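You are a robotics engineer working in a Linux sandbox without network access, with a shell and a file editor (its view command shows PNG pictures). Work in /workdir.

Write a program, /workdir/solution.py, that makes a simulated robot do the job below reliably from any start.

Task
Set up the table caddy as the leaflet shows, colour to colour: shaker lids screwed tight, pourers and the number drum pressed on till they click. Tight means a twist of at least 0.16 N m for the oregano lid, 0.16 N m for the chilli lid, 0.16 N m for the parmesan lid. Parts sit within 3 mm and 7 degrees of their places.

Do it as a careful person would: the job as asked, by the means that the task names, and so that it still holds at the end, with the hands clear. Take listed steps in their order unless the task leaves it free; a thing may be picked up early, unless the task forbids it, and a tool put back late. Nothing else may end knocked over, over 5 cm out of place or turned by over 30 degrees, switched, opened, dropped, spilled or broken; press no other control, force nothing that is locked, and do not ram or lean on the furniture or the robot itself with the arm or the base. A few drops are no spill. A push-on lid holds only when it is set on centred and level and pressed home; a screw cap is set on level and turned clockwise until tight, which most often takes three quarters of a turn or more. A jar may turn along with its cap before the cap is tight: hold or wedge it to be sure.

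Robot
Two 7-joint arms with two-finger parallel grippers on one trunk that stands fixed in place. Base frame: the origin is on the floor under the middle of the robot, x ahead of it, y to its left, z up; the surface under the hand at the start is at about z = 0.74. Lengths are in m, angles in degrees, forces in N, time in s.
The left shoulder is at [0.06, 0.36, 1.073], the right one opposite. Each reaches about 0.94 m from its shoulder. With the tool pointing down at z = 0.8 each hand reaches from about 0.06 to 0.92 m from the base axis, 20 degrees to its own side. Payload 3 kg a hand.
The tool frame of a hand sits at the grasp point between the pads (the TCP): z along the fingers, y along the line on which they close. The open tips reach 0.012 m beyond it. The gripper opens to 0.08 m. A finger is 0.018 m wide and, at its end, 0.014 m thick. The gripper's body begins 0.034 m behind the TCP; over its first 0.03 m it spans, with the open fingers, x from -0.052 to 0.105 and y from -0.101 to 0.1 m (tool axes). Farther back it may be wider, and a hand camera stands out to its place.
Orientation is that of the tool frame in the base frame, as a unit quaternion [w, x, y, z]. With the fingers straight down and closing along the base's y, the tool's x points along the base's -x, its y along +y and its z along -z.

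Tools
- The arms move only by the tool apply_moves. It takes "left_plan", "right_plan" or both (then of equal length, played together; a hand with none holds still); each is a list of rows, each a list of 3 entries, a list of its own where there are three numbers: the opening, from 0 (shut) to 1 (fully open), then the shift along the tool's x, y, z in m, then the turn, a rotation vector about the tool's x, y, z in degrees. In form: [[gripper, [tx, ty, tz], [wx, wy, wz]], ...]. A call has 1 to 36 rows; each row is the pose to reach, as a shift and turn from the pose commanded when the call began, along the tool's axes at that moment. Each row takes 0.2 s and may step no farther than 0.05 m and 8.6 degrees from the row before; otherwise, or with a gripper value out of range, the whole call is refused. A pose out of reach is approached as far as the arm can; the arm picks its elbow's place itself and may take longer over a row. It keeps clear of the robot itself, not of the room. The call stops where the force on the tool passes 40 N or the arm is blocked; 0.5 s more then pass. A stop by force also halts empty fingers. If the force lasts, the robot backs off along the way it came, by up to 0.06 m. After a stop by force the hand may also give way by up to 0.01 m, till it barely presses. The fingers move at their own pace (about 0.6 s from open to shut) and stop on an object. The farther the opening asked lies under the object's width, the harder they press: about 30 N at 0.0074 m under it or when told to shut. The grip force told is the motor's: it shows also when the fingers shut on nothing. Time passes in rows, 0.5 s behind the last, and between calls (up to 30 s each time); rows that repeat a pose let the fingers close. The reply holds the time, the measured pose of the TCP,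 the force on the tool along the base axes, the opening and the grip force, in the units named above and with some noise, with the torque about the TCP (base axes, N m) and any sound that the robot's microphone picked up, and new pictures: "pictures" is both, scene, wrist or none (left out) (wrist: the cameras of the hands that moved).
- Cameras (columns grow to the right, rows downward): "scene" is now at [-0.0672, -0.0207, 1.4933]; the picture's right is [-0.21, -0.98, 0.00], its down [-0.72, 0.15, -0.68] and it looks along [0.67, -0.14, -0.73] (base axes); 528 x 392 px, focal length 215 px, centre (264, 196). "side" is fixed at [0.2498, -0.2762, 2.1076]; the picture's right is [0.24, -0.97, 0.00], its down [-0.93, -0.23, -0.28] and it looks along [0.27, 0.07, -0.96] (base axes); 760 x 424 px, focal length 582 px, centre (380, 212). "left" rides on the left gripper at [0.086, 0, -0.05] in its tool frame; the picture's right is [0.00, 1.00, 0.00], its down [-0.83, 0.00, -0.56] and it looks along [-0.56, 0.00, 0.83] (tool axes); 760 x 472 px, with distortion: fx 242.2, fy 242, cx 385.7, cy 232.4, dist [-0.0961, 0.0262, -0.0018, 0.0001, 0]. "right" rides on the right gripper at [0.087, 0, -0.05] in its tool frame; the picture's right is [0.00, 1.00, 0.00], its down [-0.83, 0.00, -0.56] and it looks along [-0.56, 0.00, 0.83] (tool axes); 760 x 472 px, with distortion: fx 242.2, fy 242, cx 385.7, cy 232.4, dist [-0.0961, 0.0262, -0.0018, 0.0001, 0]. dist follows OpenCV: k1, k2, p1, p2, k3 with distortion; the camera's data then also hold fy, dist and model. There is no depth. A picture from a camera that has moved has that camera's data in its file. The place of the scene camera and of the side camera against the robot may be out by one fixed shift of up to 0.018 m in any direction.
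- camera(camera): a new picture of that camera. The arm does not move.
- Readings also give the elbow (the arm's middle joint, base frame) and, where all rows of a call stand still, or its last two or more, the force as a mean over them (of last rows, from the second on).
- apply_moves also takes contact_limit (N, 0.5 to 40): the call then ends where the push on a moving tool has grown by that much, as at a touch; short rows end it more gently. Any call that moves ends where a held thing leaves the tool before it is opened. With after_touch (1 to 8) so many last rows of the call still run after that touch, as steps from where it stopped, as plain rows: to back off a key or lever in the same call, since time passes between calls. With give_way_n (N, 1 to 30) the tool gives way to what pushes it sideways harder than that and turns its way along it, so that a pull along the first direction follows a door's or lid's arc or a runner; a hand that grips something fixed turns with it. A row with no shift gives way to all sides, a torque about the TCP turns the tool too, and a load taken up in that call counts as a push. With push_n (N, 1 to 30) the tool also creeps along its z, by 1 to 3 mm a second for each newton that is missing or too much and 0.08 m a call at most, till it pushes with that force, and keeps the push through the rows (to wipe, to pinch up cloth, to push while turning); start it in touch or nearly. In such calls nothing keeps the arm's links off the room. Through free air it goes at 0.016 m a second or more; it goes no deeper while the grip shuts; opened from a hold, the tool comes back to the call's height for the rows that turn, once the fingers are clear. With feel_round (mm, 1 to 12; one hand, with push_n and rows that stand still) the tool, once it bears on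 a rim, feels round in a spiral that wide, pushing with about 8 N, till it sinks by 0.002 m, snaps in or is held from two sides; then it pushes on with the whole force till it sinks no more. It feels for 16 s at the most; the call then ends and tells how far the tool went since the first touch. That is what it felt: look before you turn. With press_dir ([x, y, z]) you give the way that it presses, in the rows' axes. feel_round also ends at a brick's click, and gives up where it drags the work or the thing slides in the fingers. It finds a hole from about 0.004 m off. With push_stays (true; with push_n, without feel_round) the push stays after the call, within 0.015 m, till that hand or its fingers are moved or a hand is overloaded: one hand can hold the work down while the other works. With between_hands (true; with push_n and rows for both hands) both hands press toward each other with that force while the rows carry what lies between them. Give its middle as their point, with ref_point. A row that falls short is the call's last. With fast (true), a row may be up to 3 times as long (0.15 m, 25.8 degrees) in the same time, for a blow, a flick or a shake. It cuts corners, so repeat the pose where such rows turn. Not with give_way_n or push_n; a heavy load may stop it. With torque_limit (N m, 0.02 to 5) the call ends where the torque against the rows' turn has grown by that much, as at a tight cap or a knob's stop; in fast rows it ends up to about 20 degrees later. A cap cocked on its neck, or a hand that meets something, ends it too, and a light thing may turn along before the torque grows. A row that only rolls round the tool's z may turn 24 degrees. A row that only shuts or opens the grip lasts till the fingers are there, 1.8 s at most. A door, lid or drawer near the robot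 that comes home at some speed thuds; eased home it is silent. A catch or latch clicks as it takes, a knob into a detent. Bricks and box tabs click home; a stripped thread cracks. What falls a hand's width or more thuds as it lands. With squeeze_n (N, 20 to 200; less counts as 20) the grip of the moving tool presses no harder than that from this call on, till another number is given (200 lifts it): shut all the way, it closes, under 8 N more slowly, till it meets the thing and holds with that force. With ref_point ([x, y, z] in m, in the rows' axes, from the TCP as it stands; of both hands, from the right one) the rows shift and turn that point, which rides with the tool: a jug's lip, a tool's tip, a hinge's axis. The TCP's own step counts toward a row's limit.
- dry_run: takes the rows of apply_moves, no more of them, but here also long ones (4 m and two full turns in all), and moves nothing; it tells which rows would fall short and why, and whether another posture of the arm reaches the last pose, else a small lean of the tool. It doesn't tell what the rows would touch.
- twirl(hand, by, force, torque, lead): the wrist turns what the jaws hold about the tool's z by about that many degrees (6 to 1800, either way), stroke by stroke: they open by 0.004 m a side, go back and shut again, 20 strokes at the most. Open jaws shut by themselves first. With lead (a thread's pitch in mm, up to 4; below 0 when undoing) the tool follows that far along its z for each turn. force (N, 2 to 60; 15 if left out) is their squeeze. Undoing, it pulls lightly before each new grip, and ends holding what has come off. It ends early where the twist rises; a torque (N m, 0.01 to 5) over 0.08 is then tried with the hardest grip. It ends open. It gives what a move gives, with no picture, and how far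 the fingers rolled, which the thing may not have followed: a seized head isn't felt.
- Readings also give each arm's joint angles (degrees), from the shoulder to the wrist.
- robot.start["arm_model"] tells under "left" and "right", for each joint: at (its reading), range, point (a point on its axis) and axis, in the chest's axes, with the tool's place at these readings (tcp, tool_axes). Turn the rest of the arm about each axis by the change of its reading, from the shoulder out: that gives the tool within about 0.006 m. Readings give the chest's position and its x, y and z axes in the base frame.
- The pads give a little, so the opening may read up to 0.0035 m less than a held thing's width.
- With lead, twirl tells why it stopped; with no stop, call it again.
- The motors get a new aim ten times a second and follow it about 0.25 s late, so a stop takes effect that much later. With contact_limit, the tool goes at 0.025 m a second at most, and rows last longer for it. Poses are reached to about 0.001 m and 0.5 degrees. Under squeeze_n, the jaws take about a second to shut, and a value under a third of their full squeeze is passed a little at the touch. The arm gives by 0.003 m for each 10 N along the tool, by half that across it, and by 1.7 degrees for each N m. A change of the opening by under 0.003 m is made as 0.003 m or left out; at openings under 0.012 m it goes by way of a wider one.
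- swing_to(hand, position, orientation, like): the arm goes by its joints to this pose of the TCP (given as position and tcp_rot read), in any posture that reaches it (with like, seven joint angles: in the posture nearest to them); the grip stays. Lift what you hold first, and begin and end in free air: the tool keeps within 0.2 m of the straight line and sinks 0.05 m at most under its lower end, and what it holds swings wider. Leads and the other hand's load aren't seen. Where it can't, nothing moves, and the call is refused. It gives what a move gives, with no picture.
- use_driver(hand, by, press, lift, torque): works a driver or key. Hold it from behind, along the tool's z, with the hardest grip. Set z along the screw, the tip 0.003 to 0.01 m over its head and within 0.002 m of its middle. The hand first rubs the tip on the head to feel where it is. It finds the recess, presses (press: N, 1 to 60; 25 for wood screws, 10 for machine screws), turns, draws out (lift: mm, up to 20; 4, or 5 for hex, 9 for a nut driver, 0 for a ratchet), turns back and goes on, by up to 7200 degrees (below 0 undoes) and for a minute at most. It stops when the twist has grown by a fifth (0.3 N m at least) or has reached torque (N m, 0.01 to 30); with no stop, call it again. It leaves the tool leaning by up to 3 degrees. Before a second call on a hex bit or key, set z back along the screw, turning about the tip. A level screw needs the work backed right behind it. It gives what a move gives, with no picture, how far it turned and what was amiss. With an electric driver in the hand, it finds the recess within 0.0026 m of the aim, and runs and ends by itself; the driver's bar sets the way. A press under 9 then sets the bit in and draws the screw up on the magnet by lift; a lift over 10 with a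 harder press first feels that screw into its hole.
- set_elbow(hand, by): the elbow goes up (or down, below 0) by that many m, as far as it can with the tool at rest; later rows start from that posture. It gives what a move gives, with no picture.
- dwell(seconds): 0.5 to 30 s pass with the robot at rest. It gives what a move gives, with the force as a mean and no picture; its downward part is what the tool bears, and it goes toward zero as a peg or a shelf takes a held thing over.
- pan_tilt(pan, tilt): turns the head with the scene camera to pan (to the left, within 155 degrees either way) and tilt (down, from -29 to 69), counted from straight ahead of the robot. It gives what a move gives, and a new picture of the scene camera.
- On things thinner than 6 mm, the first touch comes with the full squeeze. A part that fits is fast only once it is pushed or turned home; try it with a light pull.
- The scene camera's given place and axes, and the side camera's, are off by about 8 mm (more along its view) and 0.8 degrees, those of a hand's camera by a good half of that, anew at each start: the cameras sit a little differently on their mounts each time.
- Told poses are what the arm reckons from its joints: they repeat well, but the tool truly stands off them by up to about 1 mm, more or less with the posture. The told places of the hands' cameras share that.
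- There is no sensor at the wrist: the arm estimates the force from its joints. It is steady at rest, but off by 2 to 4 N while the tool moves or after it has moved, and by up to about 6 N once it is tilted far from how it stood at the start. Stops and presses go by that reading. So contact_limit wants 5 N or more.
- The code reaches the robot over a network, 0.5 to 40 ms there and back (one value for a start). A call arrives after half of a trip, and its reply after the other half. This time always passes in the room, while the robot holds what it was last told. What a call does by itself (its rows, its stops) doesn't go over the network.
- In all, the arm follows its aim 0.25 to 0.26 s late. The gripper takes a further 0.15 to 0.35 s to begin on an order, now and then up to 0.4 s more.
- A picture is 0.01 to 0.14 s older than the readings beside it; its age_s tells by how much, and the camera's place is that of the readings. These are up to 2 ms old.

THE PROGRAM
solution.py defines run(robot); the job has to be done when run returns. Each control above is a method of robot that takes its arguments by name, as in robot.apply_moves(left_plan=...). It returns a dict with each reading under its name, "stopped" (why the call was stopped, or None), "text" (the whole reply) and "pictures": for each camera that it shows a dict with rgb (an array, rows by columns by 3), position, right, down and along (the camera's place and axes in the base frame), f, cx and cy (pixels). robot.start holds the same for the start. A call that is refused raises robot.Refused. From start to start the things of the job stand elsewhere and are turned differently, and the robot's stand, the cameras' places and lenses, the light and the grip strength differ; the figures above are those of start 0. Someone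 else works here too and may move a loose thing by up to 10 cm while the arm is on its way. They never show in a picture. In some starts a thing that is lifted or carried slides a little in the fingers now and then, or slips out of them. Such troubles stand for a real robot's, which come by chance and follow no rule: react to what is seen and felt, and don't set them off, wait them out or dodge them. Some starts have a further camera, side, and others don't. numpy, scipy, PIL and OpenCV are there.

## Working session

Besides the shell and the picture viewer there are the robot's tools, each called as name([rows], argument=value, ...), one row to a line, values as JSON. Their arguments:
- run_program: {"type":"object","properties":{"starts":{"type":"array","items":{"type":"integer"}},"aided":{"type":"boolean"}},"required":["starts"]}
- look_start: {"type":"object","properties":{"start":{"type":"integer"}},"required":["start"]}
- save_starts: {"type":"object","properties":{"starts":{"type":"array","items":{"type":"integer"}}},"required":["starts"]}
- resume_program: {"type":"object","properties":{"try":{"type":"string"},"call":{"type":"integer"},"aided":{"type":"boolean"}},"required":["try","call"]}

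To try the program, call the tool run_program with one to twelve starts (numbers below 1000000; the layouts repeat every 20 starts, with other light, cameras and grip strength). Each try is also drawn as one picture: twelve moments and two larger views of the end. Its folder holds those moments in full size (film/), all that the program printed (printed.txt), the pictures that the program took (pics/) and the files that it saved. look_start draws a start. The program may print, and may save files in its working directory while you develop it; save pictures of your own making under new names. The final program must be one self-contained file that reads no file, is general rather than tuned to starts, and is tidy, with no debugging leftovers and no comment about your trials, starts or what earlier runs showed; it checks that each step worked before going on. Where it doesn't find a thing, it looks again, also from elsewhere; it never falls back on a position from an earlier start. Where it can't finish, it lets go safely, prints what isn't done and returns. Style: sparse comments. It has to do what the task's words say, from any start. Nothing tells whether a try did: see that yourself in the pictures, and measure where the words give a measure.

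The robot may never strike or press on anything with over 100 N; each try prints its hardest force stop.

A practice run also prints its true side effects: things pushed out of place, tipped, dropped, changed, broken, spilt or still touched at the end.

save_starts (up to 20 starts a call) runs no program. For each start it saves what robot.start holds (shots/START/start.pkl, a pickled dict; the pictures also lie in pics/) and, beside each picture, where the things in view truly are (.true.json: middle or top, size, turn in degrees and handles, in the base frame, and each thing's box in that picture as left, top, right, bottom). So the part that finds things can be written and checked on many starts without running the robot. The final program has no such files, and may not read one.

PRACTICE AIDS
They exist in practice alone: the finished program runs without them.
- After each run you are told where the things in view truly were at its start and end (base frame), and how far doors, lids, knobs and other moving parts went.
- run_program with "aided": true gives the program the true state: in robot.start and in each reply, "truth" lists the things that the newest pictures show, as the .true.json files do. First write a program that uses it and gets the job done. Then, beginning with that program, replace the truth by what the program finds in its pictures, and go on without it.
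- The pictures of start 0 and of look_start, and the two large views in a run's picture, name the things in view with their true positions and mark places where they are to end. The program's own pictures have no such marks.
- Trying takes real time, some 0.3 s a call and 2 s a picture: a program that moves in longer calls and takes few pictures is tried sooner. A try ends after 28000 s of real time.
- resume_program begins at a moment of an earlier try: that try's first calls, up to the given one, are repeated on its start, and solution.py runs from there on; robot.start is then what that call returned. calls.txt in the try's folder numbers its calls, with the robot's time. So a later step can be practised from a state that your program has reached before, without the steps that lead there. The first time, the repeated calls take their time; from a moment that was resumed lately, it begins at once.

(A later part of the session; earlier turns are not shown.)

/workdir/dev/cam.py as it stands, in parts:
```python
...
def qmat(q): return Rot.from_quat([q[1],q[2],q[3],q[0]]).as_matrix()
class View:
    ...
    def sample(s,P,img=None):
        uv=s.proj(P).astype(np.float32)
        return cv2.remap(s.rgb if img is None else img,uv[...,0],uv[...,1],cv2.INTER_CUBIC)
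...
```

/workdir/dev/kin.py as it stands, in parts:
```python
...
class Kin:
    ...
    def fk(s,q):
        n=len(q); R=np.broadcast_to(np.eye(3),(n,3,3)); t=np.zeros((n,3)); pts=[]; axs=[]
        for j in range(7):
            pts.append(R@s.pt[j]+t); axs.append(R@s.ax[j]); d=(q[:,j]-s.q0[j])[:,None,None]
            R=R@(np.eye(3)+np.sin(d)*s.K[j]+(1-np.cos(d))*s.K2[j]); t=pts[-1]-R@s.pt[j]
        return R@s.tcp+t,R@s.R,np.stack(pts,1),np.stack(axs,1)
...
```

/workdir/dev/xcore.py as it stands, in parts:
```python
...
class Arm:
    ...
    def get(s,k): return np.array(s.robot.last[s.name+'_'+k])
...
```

View /workdir/v/a.png

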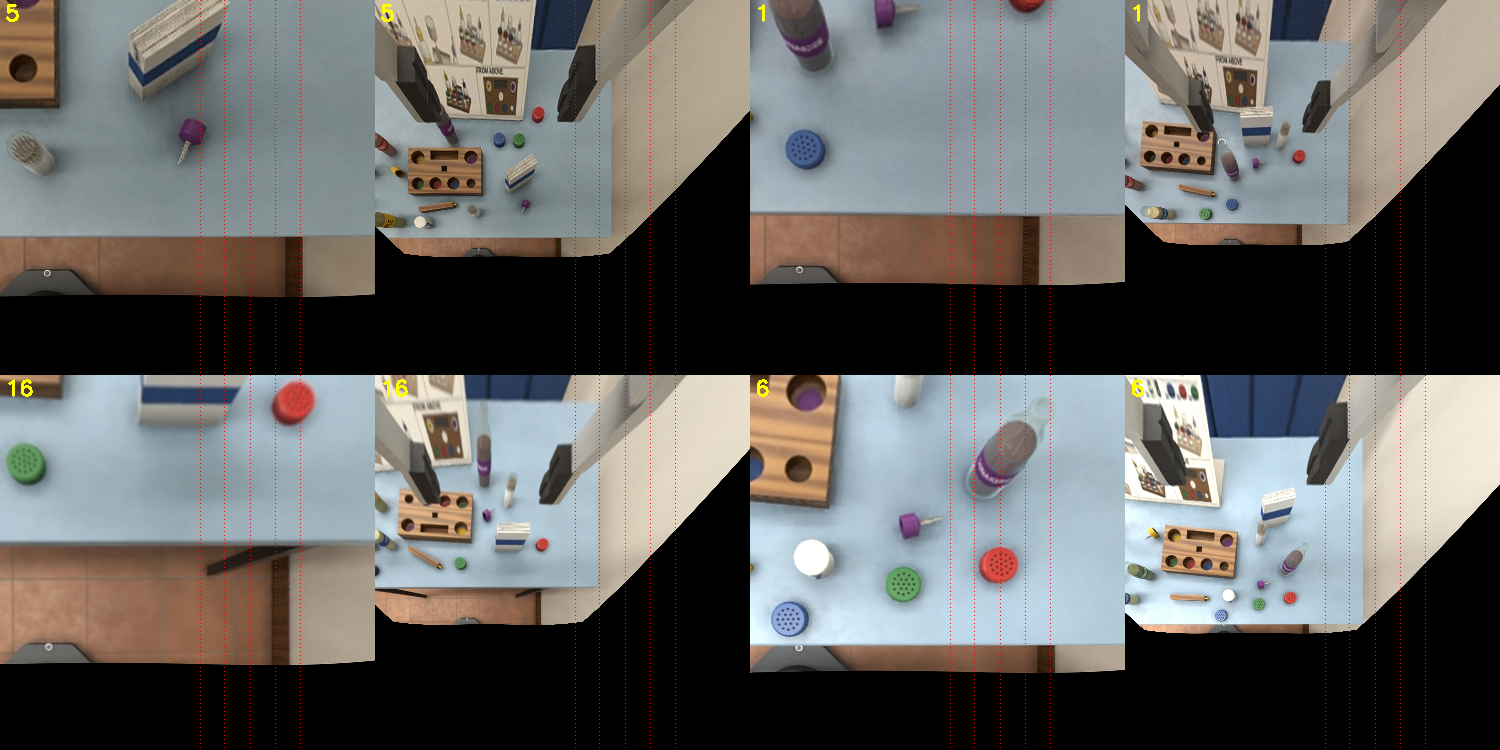

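run_program(starts=[1,2,3,4,6,8,9,11,13,16,18,19], aided=true)

```text
start 1: the program ran to its end; ended at 41 s after 31 calls; force stops 0; side effects: none; picture: runs/012_start1/film.png
truly, at the start (base frame, m): table caddy middle [0.691, -0.016, 0.753], turned -94.0 degrees; oil cruet middle [0.76, 0.252, 0.805], turned -129.0 degrees; vinegar cruet middle [0.593, -0.23, 0.805], turned 88.0 degrees; oregano shaker middle [0.646, 0.226, 0.778], turned 115.0 degrees; chilli shaker middle [0.549, 0.158, 0.778], turned 154.0 degrees; parmesan shaker middle [0.434, 0.033, 0.778], turned 175.0 degrees; toothpick dispenser middle [0.72, -0.414, 0.776], turned -97.0 degrees; napkin bundle middle [0.736, -0.317, 0.782], turned -87.0 degrees; number post middle [0.527, -0.089, 0.75], turned 78.0 degrees; oil pourer middle [0.731, 0.351, 0.755], turned 144.0 degrees; vinegar pourer middle [0.639, -0.331, 0.755], turned -83.0 degrees; oregano lid middle [0.437, -0.116, 0.748], turned -113.0 degrees; chilli lid middle [0.671, -0.49, 0.748], turned -98.0 degrees; parmesan lid middle [0.476, -0.222, 0.748], turned 132.0 degrees; number drum middle [0.466, 0.297, 0.76], turned 61.0 degrees
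truly, at the end (base frame, m): table caddy middle [0.691, -0.016, 0.753], turned -94.0 degrees; oil cruet middle [0.76, 0.252, 0.805], turned -129.0 degrees; vinegar cruet middle [0.593, -0.23, 0.805], turned 88.0 degrees; oregano shaker middle [0.646, 0.226, 0.778], turned 115.0 degrees; chilli shaker middle [0.549, 0.158, 0.778], turned 154.0 degrees; parmesan shaker middle [0.434, 0.033, 0.778], turned 175.0 degrees; toothpick dispenser middle [0.72, -0.414, 0.776], turned -97.0 degrees; napkin bundle middle [0.736, -0.317, 0.782], turned -87.0 degrees; number post middle [0.527, -0.089, 0.75], turned 78.0 degrees; oil pourer middle [0.731, 0.351, 0.755], turned 144.0 degrees; vinegar pourer middle [0.639, -0.331, 0.755], turned -83.0 degrees; oregano lid middle [0.437, -0.116, 0.748], turned -113.0 degrees; chilli lid middle [0.671, -0.49, 0.748], turned -98.0 degrees; parmesan lid middle [0.476, -0.222, 0.748], turned 132.0 degrees; number drum middle [0.466, 0.297, 0.76], turned 61.0 degrees

start 2: the program ran to its end; ended at 42 s after 31 calls; force stops 0; side effects: none; picture: runs/012_start2/film.png
truly, at the start (base frame, m): table caddy middle [0.596, -0.037, 0.753], turned 111.0 degrees; oil cruet middle [0.791, 0.073, 0.805], turned -140.0 degrees; vinegar cruet middle [0.46, -0.314, 0.805], turned -82.0 degrees; oregano shaker middle [0.48, 0.235, 0.778], turned 19.0 degrees; chilli shaker middle [0.563, 0.248, 0.778], turned 159.0 degrees; parmesan shaker middle [0.366, -0.037, 0.778], turned 132.0 degrees; toothpick dispenser middle [0.604, -0.246, 0.776], turned 169.0 degrees; napkin bundle middle [0.628, -0.38, 0.782], turned -91.0 degrees; number post middle [0.428, 0.022, 0.75], turned 95.0 degrees; oil pourer middle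 [0.71, 0.298, 0.755], turned 130.0 degrees; vinegar pourer middle [0.721, -0.369, 0.755], turned 3.0 degrees; oregano lid middle [0.674, -0.28, 0.748], turned -71.0 degrees; chilli lid middle [0.534, -0.381, 0.748], turned -142.0 degrees; parmesan lid middle [0.421, -0.133, 0.748], turned 27.0 degrees; number drum middle [0.443, 0.365, 0.76], turned 67.0 degrees
truly, at the end (base frame, m): table caddy middle [0.596, -0.037, 0.753], turned 111.0 degrees; oil cruet middle [0.791, 0.073, 0.805], turned -140.0 degrees; vinegar cruet middle [0.46, -0.314, 0.805], turned -82.0 degrees; oregano shaker middle [0.48, 0.235, 0.778], turned 19.0 degrees; chilli shaker middle [0.563, 0.248, 0.778], turned 159.0 degrees; parmesan shaker middle [0.366, -0.037, 0.778], turned 132.0 degrees; toothpick dispenser middle [0.604, -0.246, 0.776], turned 169.0 degrees; napkin bundle middle [0.628, -0.38, 0.782], turned -91.0 degrees; number post middle [0.428, 0.022, 0.75], turned 95.0 degrees; oil pourer middle [0.71, 0.298, 0.755], turned 130.0 degrees; vinegar pourer middle [0.721, -0.369, 0.755], turned 3.0 degrees; oregano lid middle [0.674, -0.28, 0.748], turned -71.0 degrees; chilli lid middle [0.534, -0.381, 0.748], turned -142.0 degrees; parmesan lid middle [0.421, -0.133, 0.748], turned 27.0 degrees; number drum middle [0.443, 0.365, 0.76], turned 67.0 degrees

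start 3: the program ran to its end; ended at 42 s after 31 calls; force stops 0; side effects: none; picture: runs/012_start3/film.png
truly, at the start (base frame, m): table caddy middle [0.694, 0.0, 0.753], turned -87.0 degrees; oil cruet middle [0.84, 0.263, 0.805], turned -175.0 degrees; vinegar cruet middle [0.845, -0.048, 0.805], turned 82.0 degrees; oregano shaker middle [0.905, 0.171, 0.778], turned 34.0 degrees; chilli shaker middle [0.563, 0.339, 0.778], turned -138.0 degrees; parmesan shaker middle [0.546, 0.126, 0.778], turned -172.0 degrees; toothpick dispenser middle [0.561, -0.051, 0.776], turned -52.0 degrees; napkin bundle middle [0.864, -0.451, 0.782], turned 151.0 degrees; number post middle [0.489, -0.071, 0.75], turned 85.0 degrees; oil pourer middle [0.545, 0.197, 0.755], turned 142.0 degrees; vinegar pourer middle [0.714, -0.322, 0.755], turned 123.0 degrees; oregano lid middle [0.523, -0.432, 0.748], turned -170.0 degrees; chilli lid middle [0.662, -0.197, 0.748], turned 127.0 degrees; parmesan lid middle [0.747, -0.232, 0.748], turned -22.0 degrees; number drum middle [0.664, 0.186, 0.76], turned 140.0 degrees
truly, at the end (base frame, m): table caddy middle [0.694, 0.0, 0.753], turned -87.0 degrees; oil cruet middle [0.84, 0.263, 0.805], turned -175.0 degrees; vinegar cruet middle [0.845, -0.048, 0.805], turned 82.0 degrees; oregano shaker middle [0.905, 0.171, 0.778], turned 34.0 degrees; chilli shaker middle [0.563, 0.339, 0.778], turned -138.0 degrees; parmesan shaker middle [0.546, 0.126, 0.778], turned -172.0 degrees; toothpick dispenser middle [0.561, -0.051, 0.776], turned -52.0 degrees; napkin bundle middle [0.864, -0.451, 0.782], turned 151.0 degrees; number post middle [0.489, -0.071, 0.75], turned 85.0 degrees; oil pourer middle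 [0.545, 0.197, 0.755], turned 142.0 degrees; vinegar pourer middle [0.714, -0.322, 0.755], turned 123.0 degrees; oregano lid middle [0.523, -0.432, 0.748], turned -170.0 degrees; chilli lid middle [0.662, -0.197, 0.748], turned 127.0 degrees; parmesan lid middle [0.747, -0.232, 0.748], turned -22.0 degrees; number drum middle [0.664, 0.186, 0.76], turned 140.0 degrees

start 4: the program ran to its end; ended at 42 s after 31 calls; force stops 0; side effects: none; picture: runs/012_start4/film.png
truly, at the start (base frame, m): table caddy middle [0.589, -0.005, 0.753], turned 93.0 degrees; oil cruet middle [0.585, 0.243, 0.805], turned -132.0 degrees; vinegar cruet middle [0.457, -0.401, 0.805], turned 163.0 degrees; oregano shaker middle [0.406, 0.064, 0.778], turned -74.0 degrees; chilli shaker middle [0.392, 0.137, 0.778], turned 161.0 degrees; parmesan shaker middle [0.397, 0.212, 0.778], turned -14.0 degrees; toothpick dispenser middle [0.701, -0.332, 0.776], turned 164.0 degrees; napkin bundle middle [0.527, -0.504, 0.782], turned -22.0 degrees; number post middle [0.358, -0.068, 0.75], turned 106.0 degrees; oil pourer middle [0.496, 0.19, 0.755], turned 59.0 degrees; vinegar pourer middle [0.574, -0.352, 0.755], turned -41.0 degrees; oregano lid middle [0.371, -0.224, 0.748], turned -71.0 degrees; chilli lid middle [0.455, -0.277, 0.748], turned -35.0 degrees; parmesan lid middle [0.371, -0.348, 0.748], turned -2.0 degrees; number drum middle [0.296, 0.209, 0.76], turned -32.0 degrees; leaflet middle [0.85, -0.075, 0.873], turned -82.0 degrees
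truly, at the end (base frame, m): table caddy middle [0.589, -0.005, 0.753], turned 93.0 degrees; oil cruet middle [0.585, 0.243, 0.805], turned -132.0 degrees; vinegar cruet middle [0.457, -0.401, 0.805], turned 163.0 degrees; oregano shaker middle [0.406, 0.064, 0.778], turned -74.0 degrees; chilli shaker middle [0.392, 0.137, 0.778], turned 161.0 degrees; parmesan shaker middle [0.397, 0.212, 0.778], turned -14.0 degrees; toothpick dispenser middle [0.701, -0.332, 0.776], turned 164.0 degrees; napkin bundle middle [0.527, -0.504, 0.782], turned -22.0 degrees; number post middle [0.358, -0.068, 0.75], turned 106.0 degrees; oil pourer middle [0.496, 0.19, 0.755], turned 59.0 degrees; vinegar pourer middle [0.574, -0.352, 0.755], turned -41.0 degrees; oregano lid middle [0.371, -0.224, 0.748], turned -71.0 degrees; chilli lid middle [0.455, -0.277, 0.748], turned -35.0 degrees; parmesan lid middle [0.371, -0.348, 0.748], turned -2.0 degrees; number drum middle [0.296, 0.209, 0.76], turned -32.0 degrees

start 6: the program ran to its end; ended at 41 s after 31 calls; force stops 0; side effects: none; picture: runs/012_start6/film.png
truly, at the start (base frame, m): table caddy middle [0.577, -0.11, 0.753], turned -96.0 degrees; oil cruet middle [0.665, 0.246, 0.805], turned -68.0 degrees; vinegar cruet middle [0.516, -0.439, 0.805], turned -122.0 degrees; oregano shaker middle [0.494, 0.096, 0.778], turned 163.0 degrees; chilli shaker middle [0.478, 0.234, 0.778], turned 81.0 degrees; parmesan shaker middle [0.399, 0.161, 0.778], turned 26.0 degrees; toothpick dispenser middle [0.628, -0.337, 0.776], turned -148.0 degrees; napkin bundle middle [0.702, -0.389, 0.782], turned 104.0 degrees; number post middle [0.405, -0.068, 0.75], turned 87.0 degrees; oil pourer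 middle [0.644, 0.083, 0.755], turned 122.0 degrees; vinegar pourer middle [0.457, -0.355, 0.755], turned -76.0 degrees; oregano lid middle [0.379, -0.332, 0.748], turned -31.0 degrees; chilli lid middle [0.404, -0.455, 0.748], turned 64.0 degrees; parmesan lid middle [0.336, -0.186, 0.748], turned 92.0 degrees; number drum middle [0.409, -0.221, 0.76], turned 160.0 degrees; leaflet middle [0.878, 0.019, 0.873], turned -95.0 degrees
truly, at the end (base frame, m): table caddy middle [0.577, -0.11, 0.753], turned -96.0 degrees; oil cruet middle [0.665, 0.246, 0.805], turned -68.0 degrees; vinegar cruet middle [0.516, -0.439, 0.805], turned -122.0 degrees; oregano shaker middle [0.494, 0.096, 0.778], turned 163.0 degrees; chilli shaker middle [0.478, 0.234, 0.778], turned 81.0 degrees; parmesan shaker middle [0.399, 0.161, 0.778], turned 26.0 degrees; toothpick dispenser middle [0.628, -0.337, 0.776], turned -148.0 degrees; napkin bundle middle [0.702, -0.389, 0.782], turned 104.0 degrees; number post middle [0.405, -0.068, 0.75], turned 87.0 degrees; oil pourer middle [0.644, 0.083, 0.755], turned 122.0 degrees; vinegar pourer middle [0.457, -0.355, 0.755], turned -76.0 degrees; oregano lid middle [0.379, -0.332, 0.748], turned -31.0 degrees; chilli lid middle [0.404, -0.455, 0.748], turned 64.0 degrees; parmesan lid middle [0.336, -0.186, 0.748], turned 92.0 degrees; number drum middle [0.409, -0.221, 0.76], turned 160.0 degrees

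start 8: the program ran to its end; ended at 44 s after 31 calls; force stops 0; side effects: none; picture: runs/012_start8/film.png
truly, at the start (base frame, m): table caddy middle [0.55, -0.05, 0.753], turned -90.0 degrees; oil cruet middle [0.575, 0.179, 0.805], turned -174.0 degrees; vinegar cruet middle [0.694, 0.019, 0.805], turned -126.0 degrees; oregano shaker middle [0.334, 0.264, 0.778], turned 30.0 degrees; chilli shaker middle [0.667, 0.267, 0.778], turned -26.0 degrees; parmesan shaker middle [0.413, -0.221, 0.778], turned 51.0 degrees; toothpick dispenser middle [0.599, -0.4, 0.776], turned -131.0 degrees; napkin bundle middle [0.492, -0.312, 0.782], turned -166.0 degrees; number post middle [0.396, -0.004, 0.75], turned 83.0 degrees; oil pourer middle [0.453, 0.136, 0.755], turned -147.0 degrees; vinegar pourer middle [0.533, -0.228, 0.755], turned 172.0 degrees; oregano lid middle [0.332, -0.34, 0.748], turned 170.0 degrees; chilli lid middle [0.344, -0.129, 0.748], turned -123.0 degrees; parmesan lid middle [0.687, -0.141, 0.748], turned -133.0 degrees; number drum middle [0.586, 0.263, 0.76], turned 68.0 degrees; leaflet middle [0.881, -0.049, 0.873], turned -83.0 degrees
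truly, at the end (base frame, m): table caddy middle [0.55, -0.05, 0.753], turned -90.0 degrees; oil cruet middle [0.575, 0.179, 0.805], turned -174.0 degrees; vinegar cruet middle [0.694, 0.019, 0.805], turned -126.0 degrees; oregano shaker middle [0.334, 0.264, 0.778], turned 30.0 degrees; chilli shaker middle [0.667, 0.267, 0.778], turned -26.0 degrees; parmesan shaker middle [0.413, -0.221, 0.778], turned 51.0 degrees; toothpick dispenser middle [0.599, -0.4, 0.776], turned -131.0 degrees; napkin bundle middle [0.492, -0.312, 0.782], turned -166.0 degrees; number post middle [0.396, -0.004, 0.75], turned 83.0 degrees; oil pourer middle [0.453, 0.136, 0.755], turned -147.0 degrees; vinegar pourer middle [0.533, -0.228, 0.755], turned 172.0 degrees; oregano lid middle [0.332, -0.34, 0.748], turned 170.0 degrees; chilli lid middle [0.344, -0.129, 0.748], turned -123.0 degrees; parmesan lid middle [0.687, -0.141, 0.748], turned -133.0 degrees; number drum middle [0.586, 0.263, 0.76], turned 68.0 degrees

start 9: the program ran to its end; ended at 43 s after 31 calls; force stops 0; side effects: none; picture: runs/012_start9/film.png
truly, at the start (base frame, m): table caddy middle [0.674, 0.044, 0.753], turned -178.0 degrees; oil cruet middle [0.729, 0.208, 0.805], turned 73.0 degrees; vinegar cruet middle [0.819, -0.145, 0.805], turned -151.0 degrees; oregano shaker middle [0.466, -0.054, 0.778], turned -110.0 degrees; chilli shaker middle [0.677, 0.442, 0.778], turned -51.0 degrees; parmesan shaker middle [0.562, 0.295, 0.778], turned 33.0 degrees; toothpick dispenser middle [0.736, -0.152, 0.776], turned -113.0 degrees; napkin bundle middle [0.681, -0.135, 0.782], turned -87.0 degrees; number post middle [0.465, 0.097, 0.75], turned 74.0 degrees; oil pourer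 middle [0.484, 0.236, 0.755], turned -114.0 degrees; vinegar pourer middle [0.504, -0.224, 0.755], turned 119.0 degrees; oregano lid middle [0.458, -0.142, 0.748], turned 68.0 degrees; chilli lid middle [0.733, -0.233, 0.748], turned -18.0 degrees; parmesan lid middle [0.659, -0.233, 0.748], turned -180.0 degrees; number drum middle [0.445, 0.339, 0.76], turned 41.0 degrees
truly, at the end (base frame, m): table caddy middle [0.674, 0.044, 0.753], turned -178.0 degrees; oil cruet middle [0.729, 0.208, 0.805], turned 73.0 degrees; vinegar cruet middle [0.819, -0.145, 0.805], turned -151.0 degrees; oregano shaker middle [0.466, -0.054, 0.778], turned -110.0 degrees; chilli shaker middle [0.677, 0.442, 0.778], turned -51.0 degrees; parmesan shaker middle [0.562, 0.295, 0.778], turned 33.0 degrees; toothpick dispenser middle [0.736, -0.152, 0.776], turned -113.0 degrees; napkin bundle middle [0.681, -0.135, 0.782], turned -87.0 degrees; number post middle [0.465, 0.097, 0.75], turned 74.0 degrees; oil pourer middle [0.484, 0.236, 0.755], turned -114.0 degrees; vinegar pourer middle [0.504, -0.224, 0.755], turned 119.0 degrees; oregano lid middle [0.458, -0.142, 0.748], turned 68.0 degrees; chilli lid middle [0.733, -0.233, 0.748], turned -18.0 degrees; parmesan lid middle [0.659, -0.233, 0.748], turned -180.0 degrees; number drum middle [0.445, 0.339, 0.76], turned 41.0 degrees

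start 11: the program ran to its end; ended at 43 s after 31 calls; force stops 0; side effects: none; picture: runs/012_start11/film.png
truly, at the start (base frame, m): table caddy middle [0.701, 0.047, 0.753], turned 85.0 degrees; oil cruet middle [0.863, 0.11, 0.805], turned 59.0 degrees; vinegar cruet middle [0.715, -0.28, 0.805], turned 161.0 degrees; oregano shaker middle [0.647, 0.388, 0.778], turned 109.0 degrees; chilli shaker middle [0.464, 0.305, 0.778], turned 123.0 degrees; parmesan shaker middle [0.779, 0.402, 0.778], turned 175.0 degrees; toothpick dispenser middle [0.569, -0.107, 0.776], turned -79.0 degrees; napkin bundle middle [0.577, -0.207, 0.782], turned 71.0 degrees; number post middle [0.506, 0.105, 0.75], turned 71.0 degrees; oil pourer middle [0.673, 0.255, 0.755], turned 79.0 degrees; vinegar pourer middle [0.527, -0.345, 0.755], turned 124.0 degrees; oregano lid middle [0.858, -0.062, 0.748], turned 168.0 degrees; chilli lid middle [0.763, -0.156, 0.748], turned 125.0 degrees; parmesan lid middle [0.508, -0.024, 0.748], turned 140.0 degrees; number drum middle [0.562, 0.3, 0.76], turned 66.0 degrees
truly, at the end (base frame, m): table caddy middle [0.701, 0.047, 0.753], turned 85.0 degrees; oil cruet middle [0.863, 0.11, 0.805], turned 59.0 degrees; vinegar cruet middle [0.715, -0.28, 0.805], turned 161.0 degrees; oregano shaker middle [0.647, 0.388, 0.778], turned 109.0 degrees; chilli shaker middle [0.464, 0.305, 0.778], turned 123.0 degrees; parmesan shaker middle [0.779, 0.402, 0.778], turned 175.0 degrees; toothpick dispenser middle [0.569, -0.107, 0.776], turned -79.0 degrees; napkin bundle middle [0.577, -0.207, 0.782], turned 71.0 degrees; number post middle [0.506, 0.105, 0.75], turned 71.0 degrees; oil pourer middle [0.673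, 0.255, 0.755], turned 79.0 degrees; vinegar pourer middle [0.527, -0.345, 0.755], turned 124.0 degrees; oregano lid middle [0.858, -0.062, 0.748], turned 168.0 degrees; chilli lid middle [0.763, -0.156, 0.748], turned 125.0 degrees; parmesan lid middle [0.508, -0.024, 0.748], turned 140.0 degrees; number drum middle [0.562, 0.3, 0.76], turned 66.0 degrees

start 13: the program ran to its end; ended at 43 s after 31 calls; force stops 0; side effects: none; picture: runs/012_start13/film.png
truly, at the start (base frame, m): table caddy middle [0.595, -0.018, 0.753], turned -163.0 degrees; oil cruet middle [0.578, 0.208, 0.805], turned -126.0 degrees; vinegar cruet middle [0.354, -0.31, 0.805], turned -106.0 degrees; oregano shaker middle [0.397, 0.33, 0.778], turned 83.0 degrees; chilli shaker middle [0.554, 0.368, 0.778], turned 66.0 degrees; parmesan shaker middle [0.481, 0.203, 0.778], turned 79.0 degrees; toothpick dispenser middle [0.398, -0.057, 0.776], turned 77.0 degrees; napkin bundle middle [0.47, -0.252, 0.782], turned -30.0 degrees; number post middle [0.405, 0.071, 0.75], turned 91.0 degrees; oil pourer middle [0.666, 0.167, 0.755], turned -128.0 degrees; vinegar pourer middle [0.732, -0.219, 0.755], turned 145.0 degrees; oregano lid middle [0.485, -0.437, 0.748], turned -57.0 degrees; chilli lid middle [0.625, -0.264, 0.748], turned 178.0 degrees; parmesan lid middle [0.378, -0.17, 0.748], turned 175.0 degrees; number drum middle [0.347, 0.145, 0.76], turned -125.0 degrees; leaflet middle [0.895, -0.038, 0.873], turned -91.0 degrees
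truly, at the end (base frame, m): table caddy middle [0.595, -0.018, 0.753], turned -163.0 degrees; oil cruet middle [0.578, 0.208, 0.805], turned -126.0 degrees; vinegar cruet middle [0.354, -0.31, 0.805], turned -106.0 degrees; oregano shaker middle [0.397, 0.33, 0.778], turned 83.0 degrees; chilli shaker middle [0.554, 0.368, 0.778], turned 66.0 degrees; parmesan shaker middle [0.481, 0.203, 0.778], turned 79.0 degrees; toothpick dispenser middle [0.398, -0.057, 0.776], turned 77.0 degrees; napkin bundle middle [0.47, -0.252, 0.782], turned -30.0 degrees; number post middle [0.405, 0.071, 0.75], turned 91.0 degrees; oil pourer middle [0.666, 0.167, 0.755], turned -128.0 degrees; vinegar pourer middle [0.732, -0.219, 0.755], turned 145.0 degrees; oregano lid middle [0.485, -0.437, 0.748], turned -57.0 degrees; chilli lid middle [0.625, -0.264, 0.748], turned 178.0 degrees; parmesan lid middle [0.378, -0.17, 0.748], turned 175.0 degrees; number drum middle [0.347, 0.145, 0.76], turned -125.0 degrees

start 16: the program crashed; ended at 29 s after 23 calls; force stops 0; side effects: none; picture: runs/012_start16/film.png
truly, at the start (base frame, m): table caddy middle [0.717, -0.052, 0.753], turned 87.0 degrees; oil cruet middle [0.765, 0.168, 0.805], turned 102.0 degrees; vinegar cruet middle [0.865, -0.235, 0.805], turned 57.0 degrees; oregano shaker middle [0.61, 0.207, 0.778], turned 109.0 degrees; chilli shaker middle [0.717, 0.244, 0.778], turned 110.0 degrees; parmesan shaker middle [0.612, 0.132, 0.778], turned -152.0 degrees; toothpick dispenser middle [0.782, -0.327, 0.776], turned -168.0 degrees; napkin bundle middle [0.608, -0.325, 0.782], turned -91.0 degrees; number post middle [0.56, -0.007, 0.75], turned 59.0 degrees; oil pourer middle [0.79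, 0.271, 0.755], turned 78.0 degrees; vinegar pourer middle [0.732, -0.256, 0.755], turned -50.0 degrees; oregano lid middle [0.541, -0.139, 0.748], turned -175.0 degrees; chilli lid middle [0.615, -0.463, 0.748], turned -26.0 degrees; parmesan lid middle [0.515, 0.209, 0.748], turned -39.0 degrees; number drum middle [0.629, 0.346, 0.76], turned -2.0 degrees
truly, at the end (base frame, m): table caddy middle [0.717, -0.052, 0.753], turned 87.0 degrees; oil cruet middle [0.765, 0.168, 0.805], turned 102.0 degrees; vinegar cruet middle [0.865, -0.235, 0.805], turned 57.0 degrees; oregano shaker middle [0.61, 0.207, 0.778], turned 109.0 degrees; chilli shaker middle [0.717, 0.244, 0.778], turned 110.0 degrees; parmesan shaker middle [0.612, 0.132, 0.778], turned -152.0 degrees; toothpick dispenser middle [0.782, -0.327, 0.776], turned -168.0 degrees; napkin bundle middle [0.608, -0.325, 0.782], turned -91.0 degrees; number post middle [0.56, -0.007, 0.75], turned 59.0 degrees; oil pourer middle [0.79, 0.271, 0.755], turned 78.0 degrees; vinegar pourer middle [0.732, -0.256, 0.755], turned -50.0 degrees; oregano lid middle [0.541, -0.139, 0.748], turned -175.0 degrees; chilli lid middle [0.615, -0.463, 0.748], turned -26.0 degrees; parmesan lid middle [0.515, 0.209, 0.748], turned -39.0 degrees; number drum middle [0.629, 0.346, 0.76], turned -2.0 degrees
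Traceback (most recent call last):
  File "solution.py", line 150, in run
    try: main(robot)
         ~~~~^^^^^^^
  File "solution.py", line 162, in main
    A.swing(p,Rt); robot.camera(camera=A.name)
    ~~~~~~~^^^^^^
  File "solution.py", line 108, in swing
    r=s.robot.swing_to(hand=s.name,position=list(p),orientation=[x[3],*x[:3]],like=list(np.degrees(q[k])))
  File "solution.py", line 74, in f
    t=time.time(); r=getattr(s.robot,n)(**kw); LOG.append((n,kw,r,time.time()-t))
                     ~~~~~~~~~~~~~~~~~~^^^^^^
Refused: it found no way there; nothing moved

start 18: the program ran to its end; ended at 44 s after 31 calls; force stops 0; side effects: none; picture: runs/012_start18/film.png
truly, at the start (base frame, m): table caddy middle [0.593, -0.097, 0.753], turned 85.0 degrees; oil cruet middle [0.764, -0.134, 0.805], turned -89.0 degrees; vinegar cruet middle [0.773, -0.041, 0.805], turned -150.0 degrees; oregano shaker middle [0.612, 0.216, 0.778], turned 173.0 degrees; chilli shaker middle [0.554, 0.146, 0.778], turned -68.0 degrees; parmesan shaker middle [0.7, 0.195, 0.778], turned 17.0 degrees; toothpick dispenser middle [0.467, -0.442, 0.776], turned -162.0 degrees; napkin bundle middle [0.51, -0.356, 0.782], turned 160.0 degrees; number post middle [0.42, -0.044, 0.75], turned 115.0 degrees; oil pourer middle [0.542, 0.29, 0.755], turned 142.0 degrees; vinegar pourer middle [0.591, -0.461, 0.755], turned -69.0 degrees; oregano lid middle [0.44, -0.261, 0.748], turned -35.0 degrees; chilli lid middle [0.775, -0.218, 0.748], turned 155.0 degrees; parmesan lid middle [0.409, -0.169, 0.748], turned -73.0 degrees; number drum middle [0.795, 0.074, 0.76], turned -154.0 degrees
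truly, at the end (base frame, m): table caddy middle [0.593, -0.097, 0.753], turned 85.0 degrees; oil cruet middle [0.764, -0.134, 0.805], turned -89.0 degrees; vinegar cruet middle [0.773, -0.041, 0.805], turned -150.0 degrees; oregano shaker middle [0.612, 0.216, 0.778], turned 173.0 degrees; chilli shaker middle [0.554, 0.146, 0.778], turned -68.0 degrees; parmesan shaker middle [0.7, 0.195, 0.778], turned 17.0 degrees; toothpick dispenser middle [0.467, -0.442, 0.776], turned -162.0 degrees; napkin bundle middle [0.51, -0.356, 0.782], turned 160.0 degrees; number post middle [0.42, -0.044, 0.75], turned 115.0 degrees; oil pourer middle [0.542, 0.29, 0.755], turned 142.0 degrees; vinegar pourer middle [0.591, -0.461, 0.755], turned -69.0 degrees; oregano lid middle [0.44, -0.261, 0.748], turned -35.0 degrees; chilli lid middle [0.775, -0.218, 0.748], turned 155.0 degrees; parmesan lid middle [0.409, -0.169, 0.748], turned -73.0 degrees; number drum middle [0.795, 0.074, 0.76], turned -154.0 degrees

start 19: the program ran to its end; ended at 43 s after 31 calls; force stops 0; side effects: none; picture: runs/012_start19/film.png
truly, at the start (base frame, m): table caddy middle [0.538, -0.02, 0.753], turned 9.0 degrees; oil cruet middle [0.514, 0.248, 0.805], turned 167.0 degrees; vinegar cruet middle [0.484, -0.266, 0.805], turned -129.0 degrees; oregano shaker middle [0.624, 0.268, 0.778], turned -152.0 degrees; chilli shaker middle [0.583, 0.16, 0.778], turned -149.0 degrees; parmesan shaker middle [0.435, 0.177, 0.778], turned -22.0 degrees; toothpick dispenser middle [0.575, -0.228, 0.776], turned -169.0 degrees; napkin bundle middle [0.458, -0.419, 0.782], turned 93.0 degrees; number post middle [0.342, 0.03, 0.75], turned 77.0 degrees; oil pourer middle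 [0.451, 0.34, 0.755], turned -115.0 degrees; vinegar pourer middle [0.721, -0.282, 0.755], turned 178.0 degrees; oregano lid middle [0.428, -0.184, 0.748], turned 22.0 degrees; chilli lid middle [0.357, -0.276, 0.748], turned -28.0 degrees; parmesan lid middle [0.276, -0.278, 0.748], turned 100.0 degrees; number drum middle [0.277, 0.171, 0.76], turned 88.0 degrees; leaflet middle [0.843, -0.028, 0.873], turned -92.0 degrees
truly, at the end (base frame, m): table caddy middle [0.538, -0.02, 0.753], turned 9.0 degrees; oil cruet middle [0.514, 0.248, 0.805], turned 167.0 degrees; vinegar cruet middle [0.484, -0.266, 0.805], turned -129.0 degrees; oregano shaker middle [0.624, 0.268, 0.778], turned -152.0 degrees; chilli shaker middle [0.583, 0.16, 0.778], turned -149.0 degrees; parmesan shaker middle [0.435, 0.177, 0.778], turned -22.0 degrees; toothpick dispenser middle [0.575, -0.228, 0.776], turned -169.0 degrees; napkin bundle middle [0.458, -0.419, 0.782], turned 93.0 degrees; number post middle [0.342, 0.03, 0.75], turned 77.0 degrees; oil pourer middle [0.451, 0.34, 0.755], turned -115.0 degrees; vinegar pourer middle [0.721, -0.282, 0.755], turned 178.0 degrees; oregano lid middle [0.428, -0.184, 0.748], turned 22.0 degrees; chilli lid middle [0.357, -0.276, 0.748], turned -28.0 degrees; parmesan lid middle [0.276, -0.278, 0.748], turned 100.0 degrees; number drum middle [0.277, 0.171, 0.76], turned 88.0 degrees
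```

```bash
cd /workdir; ls runs; du -sh runs; df -h /workdir | tail -1
```

```text
002_start4
003_start4
004_start0
005_start12
005_start17
006_start17
007_start17
008_start17
009_start17
010_start17
011_start17
012_start1
012_start11
012_start13
012_start16
012_start18
012_start19
012_start2
012_start3
012_start4
012_start6
012_start8
012_start9
512M	runs
/dev/vda        252G  2.0G   80G   3% /
```

```bash
cd /workdir; python3 - <<'E'
import pickle,numpy as np,sys,time
sys.path.insert(0,'dev')
from kin import *
from cam import qmat,View
np.set_printoptions(precision=2,suppress=True,linewidth=200)
L=pickle.load(open('runs/005_start17/log.pkl','rb'))
C={}
for n,kw,r,dt in L:
    h=kw.get('hand') or ('left' if 'left_plan' in kw else 'right')
    if n=='swing_to': C[h]=(np.array(kw['position']),qmat(kw['orientation']))
    else:
        p,R=C[h]; g,d,w=kw[h+'_plan'][-1]; C[h]=(p+R@d,R@Rot.from_rotvec(w,degrees=True).as_matrix())
    p,R=C[h]; Rm=qmat(r[h+'_tcp_rot']); s=''
    if h in r.get('pictures',{}):
        v=View(r['pictures'][h]); s=f"cam in cmd {R.T@(v.p0-p)*1000} {Rot.from_matrix(R.T@v.R0).as_rotvec(degrees=True)} in meas {Rm.T@(v.p0-r[h+'_position'])*1000} {Rot.from_matrix(Rm.T@v.R0).as_rotvec(degrees=True)}"
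    print(n[0],h[0],(r[h+'_position']-p)*1000,Rot.from_matrix(Rm@R.T).as_rotvec(degrees=True),s)
print({k:v for k,v in L[2][2]['pictures']['right'].items() if k!='rgb'})
L=pickle.load(open('runs/012_start1/log.pkl','rb'))
for (n,kw,r,dt),(n2,kw2,r2,_) in zip(L,L[1:]):
    if n=='swing_to' and n2=='camera':
        h=kw['hand']; p,R=np.array(kw['position']),qmat(kw['orientation']); v=View(r2['pictures'][h])
        print(h[0],(r[h+'_position']-p)*1000,Rot.from_matrix(qmat(r[h+'_tcp_rot'])@R.T).as_rotvec(degrees=True),R.T@(v.p0-p)*1000,Rot.from_matrix(R.T@v.R0).as_rotvec(degrees=True))
print(r2.keys())
E
```

```text
s l [-0.5  0.3  0.5] [ 0.11 -0.23  0.  ] 
s r [-0.29  0.08 -0.18] [0.06 0.14 0.05] 
a r [-0.59  0.48  0.02] [ 0.08  0.01 -0.09] cam in cmd [ 86.1   -0.29 -50.35] [-26.84 -26.69  87.03] in meas [ 85.8   -1.02 -50.46] [-26.75 -26.71  86.95]
a r [ 0.19  0.27 -0.01] [-0.1   0.06  0.09] cam in cmd [ 86.85  -0.97 -50.47] [-26.78 -26.55  87.01] in meas [ 87.16  -0.54 -50.31] [-26.79 -26.7   87.08]
a r [-0.01 -0.07  0.2 ] [-0.11  0.04 -0.13] cam in cmd [ 84.93  -0.08 -50.5 ] [-26.69 -26.88  87.09] in meas [ 84.93  -0.31 -50.36] [-26.76 -26.73  87.  ]
a r [-0.24 -0.23  0.15] [-0.15 -0.14 -0.22] cam in cmd [ 86.25  -0.85 -50.49] [-26.58 -26.9   87.02] in meas [ 85.93  -1.23 -50.34] [-26.76 -26.63  86.95]
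s r [-0.2 -0.3 -0.3] [ 0.23 -0.34  0.  ] 
s l [-0.19 -0.98 -0.38] [-0.01 -0.13 -0.04] 
a l [ 0.41 -0.18  0.12] [ 0.12 -0.05 -0.05] cam in cmd [ 86.03   0.87 -50.16] [-26.82 -26.82  86.98] in meas [ 86.45   0.93 -49.9 ] [-26.73 -26.93  86.92]
a l [ 0.09  0.23 -0.21] [ 0.02 -0.02 -0.02] cam in cmd [ 87.19  -0.23 -49.5 ] [-26.88 -26.81  87.06] in meas [ 87.    -0.29 -49.72] [-26.89 -26.84  87.03]
a l [-0.11 -0.03  0.1 ] [-0.07 -0.15  0.13] cam in cmd [ 85.68   0.58 -50.1 ] [-26.75 -26.9   86.9 ] in meas [ 85.52   0.6  -50.1 ] [-26.79 -26.78  87.08]
a l [ 0.06 -0.17  0.15] [ 0.06 -0.14 -0.05] cam in cmd [ 86.64   0.57 -50.18] [-26.88 -26.86  87.11] in meas [ 86.74   0.66 -50.2 ] [-26.74 -26.85  87.02]
a l [0.1 0.3 0. ] [-0.23 -0.11 -0.23] 
a l [0.1 0.2 0. ] [-0.23 -0.23 -0.23] cam in cmd [ 86.1   1.6 -49.9] [-26.72 -27.12  87.18] in meas [ 86.     0.86 -50.25] [-26.76 -26.7   87.06]
a l [ 0.3  0.3 -0.3] [-0.23 -0.23 -0.23] 
a l [-0.  -0.3 -0.3] [0.11 0.11 0.11] 
a l [-0.  -0.3 -0.3] [0.11 0.11 0.  ] 
a l [-0.3  0.1  0.1] [0.11 0.11 0.  ] cam in cmd [ 86.2    1.05 -50.35] [-26.75 -26.69  87.03] in meas [ 86.     1.05 -50.08] [-26.75 -26.87  86.98]
a l [-0.57  0.13 -0.1 ] [0.11 0.11 0.  ] 
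a l [-0.17 -0.07 -0.2 ] [0.11 0.11 0.11] 
a l [-0.34 -0.14 -0.3 ] [0.23 0.23 0.11] 
a l [-0.34 -0.14 -0.3 ] [0.23 0.23 0.11] cam in cmd [ 86.24   0.63 -49.83] [-26.74 -26.48  86.95] in meas [ 86.1    1.14 -49.78] [-26.72 -26.87  86.96]
a l [-0.54  0.06  0.6 ] [0.11 0.23 0.11] 
a l [ 0.16 -0.34  7.8 ] [0.23 0.23 0.11] 
a l [-2.54 -2.34  7.5 ] [-0.11 -0.34  0.69] 
a l [-2.54 -2.24  7.6 ] [-0.11 -0.34  0.57] 
a l [-5.44 -1.24  4.5 ] [-0.23  0.11  0.11] cam in cmd [ 91.25  -0.25 -54.42] [-26.57 -26.91  86.83] in meas [ 85.9    0.94 -49.76] [-26.82 -26.86  86.99]
a l [-5.74 -1.04  3.3 ] [-0.23  0.11  0.11] 
s l [0.  0.2 0. ] [-0.23  0.    0.  ] 
s r [-0.1  0.3  0.3] [0.19 0.02 0.19] 
a r [-0.5  0.1  0.1] [0.19 0.05 0.16] cam in cmd [ 86.35  -0.81 -50.43] [-26.99 -26.67  87.09] in meas [ 86.03  -0.86 -50.24] [-26.75 -26.83  87.07]
a r [-0.1 -0.3  0.3] [0.22 0.06 0.06] 
a r [-0.3 -0.  -0.3] [-0.08  0.09  0.22] 
a r [-0.3  0.1 -0.4] [-0.08  0.09  0.22] 
a r [-0.3 -0.3  0.3] [-0.05 -0.01  0.22] cam in cmd [ 86.19  -1.18 -50.57] [-26.77 -26.61  86.87] in meas [ 86.    -0.7  -50.08] [-26.69 -26.73  87.05]
a r [ 0.22 -0.38  0.3 ] [-0.08 -0.02 -0.13] 
a r [0.12 0.12 0.4 ] [ 0.14  0.04 -0.08] 
a r [ 0.03  0.13 -0.4 ] [ 0.17  0.04 -0.18] 
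a r [ 0.03  0.13 -0.3 ] [ 0.17  0.04 -0.18] cam in cmd [ 86.1   -0.55 -49.98] [-26.83 -26.79  87.23] in meas [ 85.98  -0.97 -50.35] [-26.8  -26.72  86.99]
a r [ 0.03  0.23 -0.2 ] [ 0.17  0.04 -0.18] 
a r [0.03 0.53 0.4 ] [ 0.17  0.04 -0.18] 
a r [ 0.13  0.63 -0.3 ] [ 0.17  0.04 -0.18] 
a r [-0.07  0.13  0.  ] [ 0.17  0.04 -0.18] 
a r [ 0.03  0.23 -0.7 ] [ 0.17  0.04 -0.18] 
a r [0.13 0.53 1.1 ] [ 0.17  0.04 -0.18] 
a r [0.13 0.63 3.  ] [ 0.06 -0.1  -0.11] 
{'position': array([ 0.5 , -0.04,  0.98]), 'right': array([-0.5 ,  0.87,  0.  ]), 'down': array([0.82, 0.47, 0.33]), 'along': array([ 0.28,  0.17, -0.94]), 'f': 242.2, 'cx': 385.7, 'cy': 232.4, 'fy': 242.0, 'dist': array([-0.1 ,  0.03, -0.  ,  0.  ,  0.  ]), 'model': 'radial', 'age_s': 0.019}
r [ 0.2 -0.3  0.4] [ 0.   -0.11 -0.11] [ 86.3   0.9 -49.7] [-26.8  -26.9   87.13]
r [0.3 0.3 0.2] [-0.01 -0.02 -0.11] [ 86.25   1.4  -49.78] [-26.79 -26.84  87.23]
r [-0.2  0.2 -0.2] [ 0.11 -0.2  -0.25] [ 85.54   1.76 -48.9 ] [-26.82 -27.06  87.23]
r [-0.02  0.88 -0.08] [ 0.02 -0.25 -0.17] [ 85.37   2.11 -49.3 ] [-26.82 -27.    87.26]
r [-0.04 -0.4  -0.35] [0.21 0.25 0.08] [ 85.15   0.53 -49.01] [-27.09 -26.75  87.01]
r [-0.14  0.03 -0.3 ] [-0.08 -0.22  0.01] [ 87.22  -0.04 -48.9 ] [-26.93 -26.94  87.01]
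r [ 0.34 -0.31  0.07] [-0.04  0.24  0.04] [ 85.62   0.42 -49.63] [-26.69 -26.63  87.11]
l [ 0.  -0.1  0.2] [0.11 0.11 0.34] [ 86.5  -1.6 -50.2] [-26.8  -26.53  86.84]
l [ 0.1 -0.2  0.3] [ 0.1   0.1  -0.12] [ 86.14  -1.1  -50.31] [-26.74 -26.69  87.25]
l [ 0.4  0.6 -0.6] [-0.21 -0.14  0.1 ] [ 86.03  -0.21 -49.2 ] [-26.99 -27.08  86.87]
l [-0.52 -0.58 -0.08] [ 0.07 -0.27 -0.06] [ 86.32  -1.89 -49.67] [-27.03 -26.86  87.16]
l [-0.04  0.4   0.05] [-0.05  0.08 -0.18] [ 85.71   0.22 -50.23] [-26.83 -27.09  87.19]
l [-0.04  0.17 -0.1 ] [ 0.04 -0.11 -0.01] [ 86.97  -0.43 -49.8 ] [-26.84 -26.87  87.05]
l [ 0.14 -0.19  0.17] [-0.21 -0.16  0.18] [ 86.01  -1.47 -49.83] [-26.93 -26.98  86.81]
dict_keys(['stopped', 'text', 'time_s', 'left_position', 'left_tcp_rot', 'left_contact_force', 'left_moment', 'left_gripper_width', 'left_grip_force', 'left_joint angles', 'left_elbow', 'right_position', 'right_tcp_rot', 'right_contact_force', 'right_moment', 'right_gripper_width', 'right_grip_force', 'right_joint angles', 'right_elbow', 'chest position', 'chest axes', 'head pan, tilt', 'truth', 'pictures'])
```

```bash
cd /workdir; python3 - <<'E'
import pickle,numpy as np,sys,time
sys.path.insert(0,'dev')
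from kin import *
from cam import qmat,View
np.set_printoptions(precision=2,suppress=True,linewidth=200)
for s in (1,2,3,4):
  L=pickle.load(open(f'runs/012_start{s}/log.pkl','rb'))
  for hand in('left','right'):
    D=[]
    for (n,kw,r,dt),(n2,kw2,r2,_) in zip(L,L[1:]):
        if n=='swing_to' and n2=='camera' and kw['hand']==hand:
            h=hand; v=View(r2['pictures'][h]); q=np.radians([r2[h+'_joint angles']]); a,A,_,_=Kin(L[0][2],h).fk(q)
            D.append((np.array(kw['position']),qmat(kw['orientation']),np.array(r2[h+'_position']),qmat(r2[h+'_tcp_rot']),v.p0,v.R0,a[0],np.array(r[h+'_position'])))
    out=[]
    for i,j in((0,1),(2,3),(6,3)):
        A=np.vstack([np.hstack([d[5],np.eye(3)]) for d in D]); b=np.concatenate([d[4]-d[i] for d in D])*1000
        x=np.linalg.lstsq(A,b,rcond=None)[0]; x0=np.linalg.lstsq(A[:,:3],b,rcond=None)[0]
        out.append(f"o={x[3:]} rms {np.sqrt(((A@x-b)**2).sum()/15):.2f} ({np.sqrt(((A[:,:3]@x0-b)**2).sum()/18):.2f})")
    print(s,hand[0],out,np.std([d[2]-d[7] for d in D])*1000)
print(repr(r2['pictures']['left']['position'].tolist()) if 'left' in r2['pictures'] else '', L[3][2]['pictures']['right']['right'].tolist(),L[3][2]['pictures']['right']['position'].tolist())
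E
```

```text
Traceback (most recent call last):
  File "<stdin>", line 12, in <module>
KeyError: 'left_joint angles'
```

```bash
cd /workdir; python3 - <<'E'
import pickle,numpy as np,sys,time
sys.path.insert(0,'dev')
from kin import *
from cam import qmat,View
np.set_printoptions(precision=2,suppress=True,linewidth=200)
for s in (1,2,3,4):
  L=pickle.load(open(f'runs/012_start{s}/log.pkl','rb'))
  for hand in('left','right'):
    D=[]
    for (n,kw,r,dt),(n2,kw2,r2,_) in zip(L,L[1:]):
        if n=='swing_to' and n2=='camera' and kw['hand']==hand:
            h=hand; v=View(r2['pictures'][h]); q=np.radians([r[h+'_joint angles']]); a,A,_,_=Kin(L[0][2],h).fk(q)
            D.append((np.array(kw['position']),qmat(kw['orientation']),np.array(r[h+'_position']),qmat(r[h+'_tcp_rot']),v.p0,v.R0,a[0],np.array(r[h+'_position'])))
    out=[]
    for i,j in((0,1),(2,3),(6,3)):
        A=np.vstack([np.hstack([d[5],np.eye(3)]) for d in D]); b=np.concatenate([d[4]-d[i] for d in D])*1000
        x=np.linalg.lstsq(A,b,rcond=None)[0]; x0=np.linalg.lstsq(A[:,:3],b,rcond=None)[0]
        out.append(f"o={x[3:]} rms {np.sqrt(((A@x-b)**2).sum()/15):.2f} ({np.sqrt(((A[:,:3]@x0-b)**2).sum()/18):.2f})")
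    print(s,hand[0],out)
print(L[3][2].keys(), L[3][2]['text'],L[3][2]['pictures']['right']['right'].tolist(),L[3][2]['pictures']['right']['position'].tolist())
E
```

```text
1 l ['o=[-0.16 -0.93  0.32] rms 0.35 (0.50)', 'o=[-0.31 -1.01 -0.27] rms 0.15 (0.46)', 'o=[-0.29 -1.08 -0.36] rms 0.44 (0.61)']
1 r ['o=[-0.67  0.76 -0.6 ] rms 0.39 (0.55)', 'o=[-0.74  0.85 -0.35] rms 0.14 (0.48)', 'o=[-0.73  1.2  -0.8 ] rms 0.37 (0.68)']
2 l ['o=[ 0.89 -0.68 -1.04] rms 0.35 (0.57)', 'o=[ 0.71 -0.72 -0.88] rms 0.12 (0.44)', 'o=[ 0.87 -0.24 -1.5 ] rms 0.36 (0.51)']
2 r ['o=[-1.04 -0.07  0.33] rms 0.27 (0.50)', 'o=[-0.93 -0.22  0.05] rms 0.14 (0.42)', 'o=[-0.82 -0.06 -0.42] rms 0.29 (0.44)']
3 l ['o=[ 0.55 -0.66 -1.34] rms 0.27 (0.45)', 'o=[ 0.48 -0.68 -0.24] rms 0.12 (0.36)', 'o=[ 0.56 -1.05 -2.62] rms 0.31 (0.63)']
3 r ['o=[-0.78  0.58  0.39] rms 0.25 (0.46)', 'o=[-0.84  0.29  0.2 ] rms 0.13 (0.38)', 'o=[-0.71  0.27 -1.06] rms 0.46 (0.54)']
4 l ['o=[0.99 0.1  0.73] rms 0.24 (0.48)', 'o=[ 0.98  0.24 -0.75] rms 0.10 (0.42)', 'o=[ 0.89  0.49 -0.5 ] rms 0.46 (0.59)']
4 r ['o=[-0.69 -1.16 -0.41] rms 0.46 (0.70)', 'o=[-0.55 -1.07 -0.56] rms 0.11 (0.51)', 'o=[-0.48 -0.79  0.17] rms 0.32 (0.48)']
dict_keys(['stopped', 'text', 'taken', 'truth', 'pictures']) taken [0.0012, 1.0, -0.0014] [0.3132, -0.3005, 1.1002]
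```

```bash
cd /workdir; python3 - <<'E'
import pickle,numpy as np,cv2,sys
sys.path.insert(0,'dev')
from cam import *
L=pickle.load(open('runs/004_start0/log.pkl','rb'))
import glob,json
T={}
for f in glob.glob(f'shots/0/pics/*.true.json'):
    for t in json.load(open(f))['things']: T[t['name']]=t
corr=np.load('/tmp/corr0r.npy'); print(corr)
tiles=[]
def crop(i,name,size):
    t,h,r=L[i]; v=View(r['pictures'][h],corr if h=='right' else np.zeros(6)); c=np.array(T[name]['centre']); d=c-v.p; D=np.linalg.norm(d); d/=D
    x=np.cross(d,[0,0,1]); x/=np.linalg.norm(x); y=np.cross(d,x); g=np.linspace(-size,size,380)
    tiles.append(v.sample(c+g[None,:,None]*x+g[:,None,None]*y))
crop(13,'toothpick dispenser',.06);crop(21,'toothpick dispenser',.06);crop(20,'toothpick dispenser',.06);crop(28,'vinegar pourer',.045)
crop(29,'vinegar pourer',.045);crop(14,'oil pourer',.045);crop(17,'oil cruet',.09);crop(15,'oil cruet',.09)
crop(4,'number post',.09);crop(25,'number post',.09);crop(37,'number drum',.045);crop(23,'napkin bundle',.08)
cv2.imwrite('v/a.png',np.vstack([np.hstack(tiles[i:i+4]) for i in range(0,12,4)])[...,::-1])
E
```

```text
[-0.00347472  0.00622911  0.00888016  0.00018422  0.0024327   0.00054955]
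```

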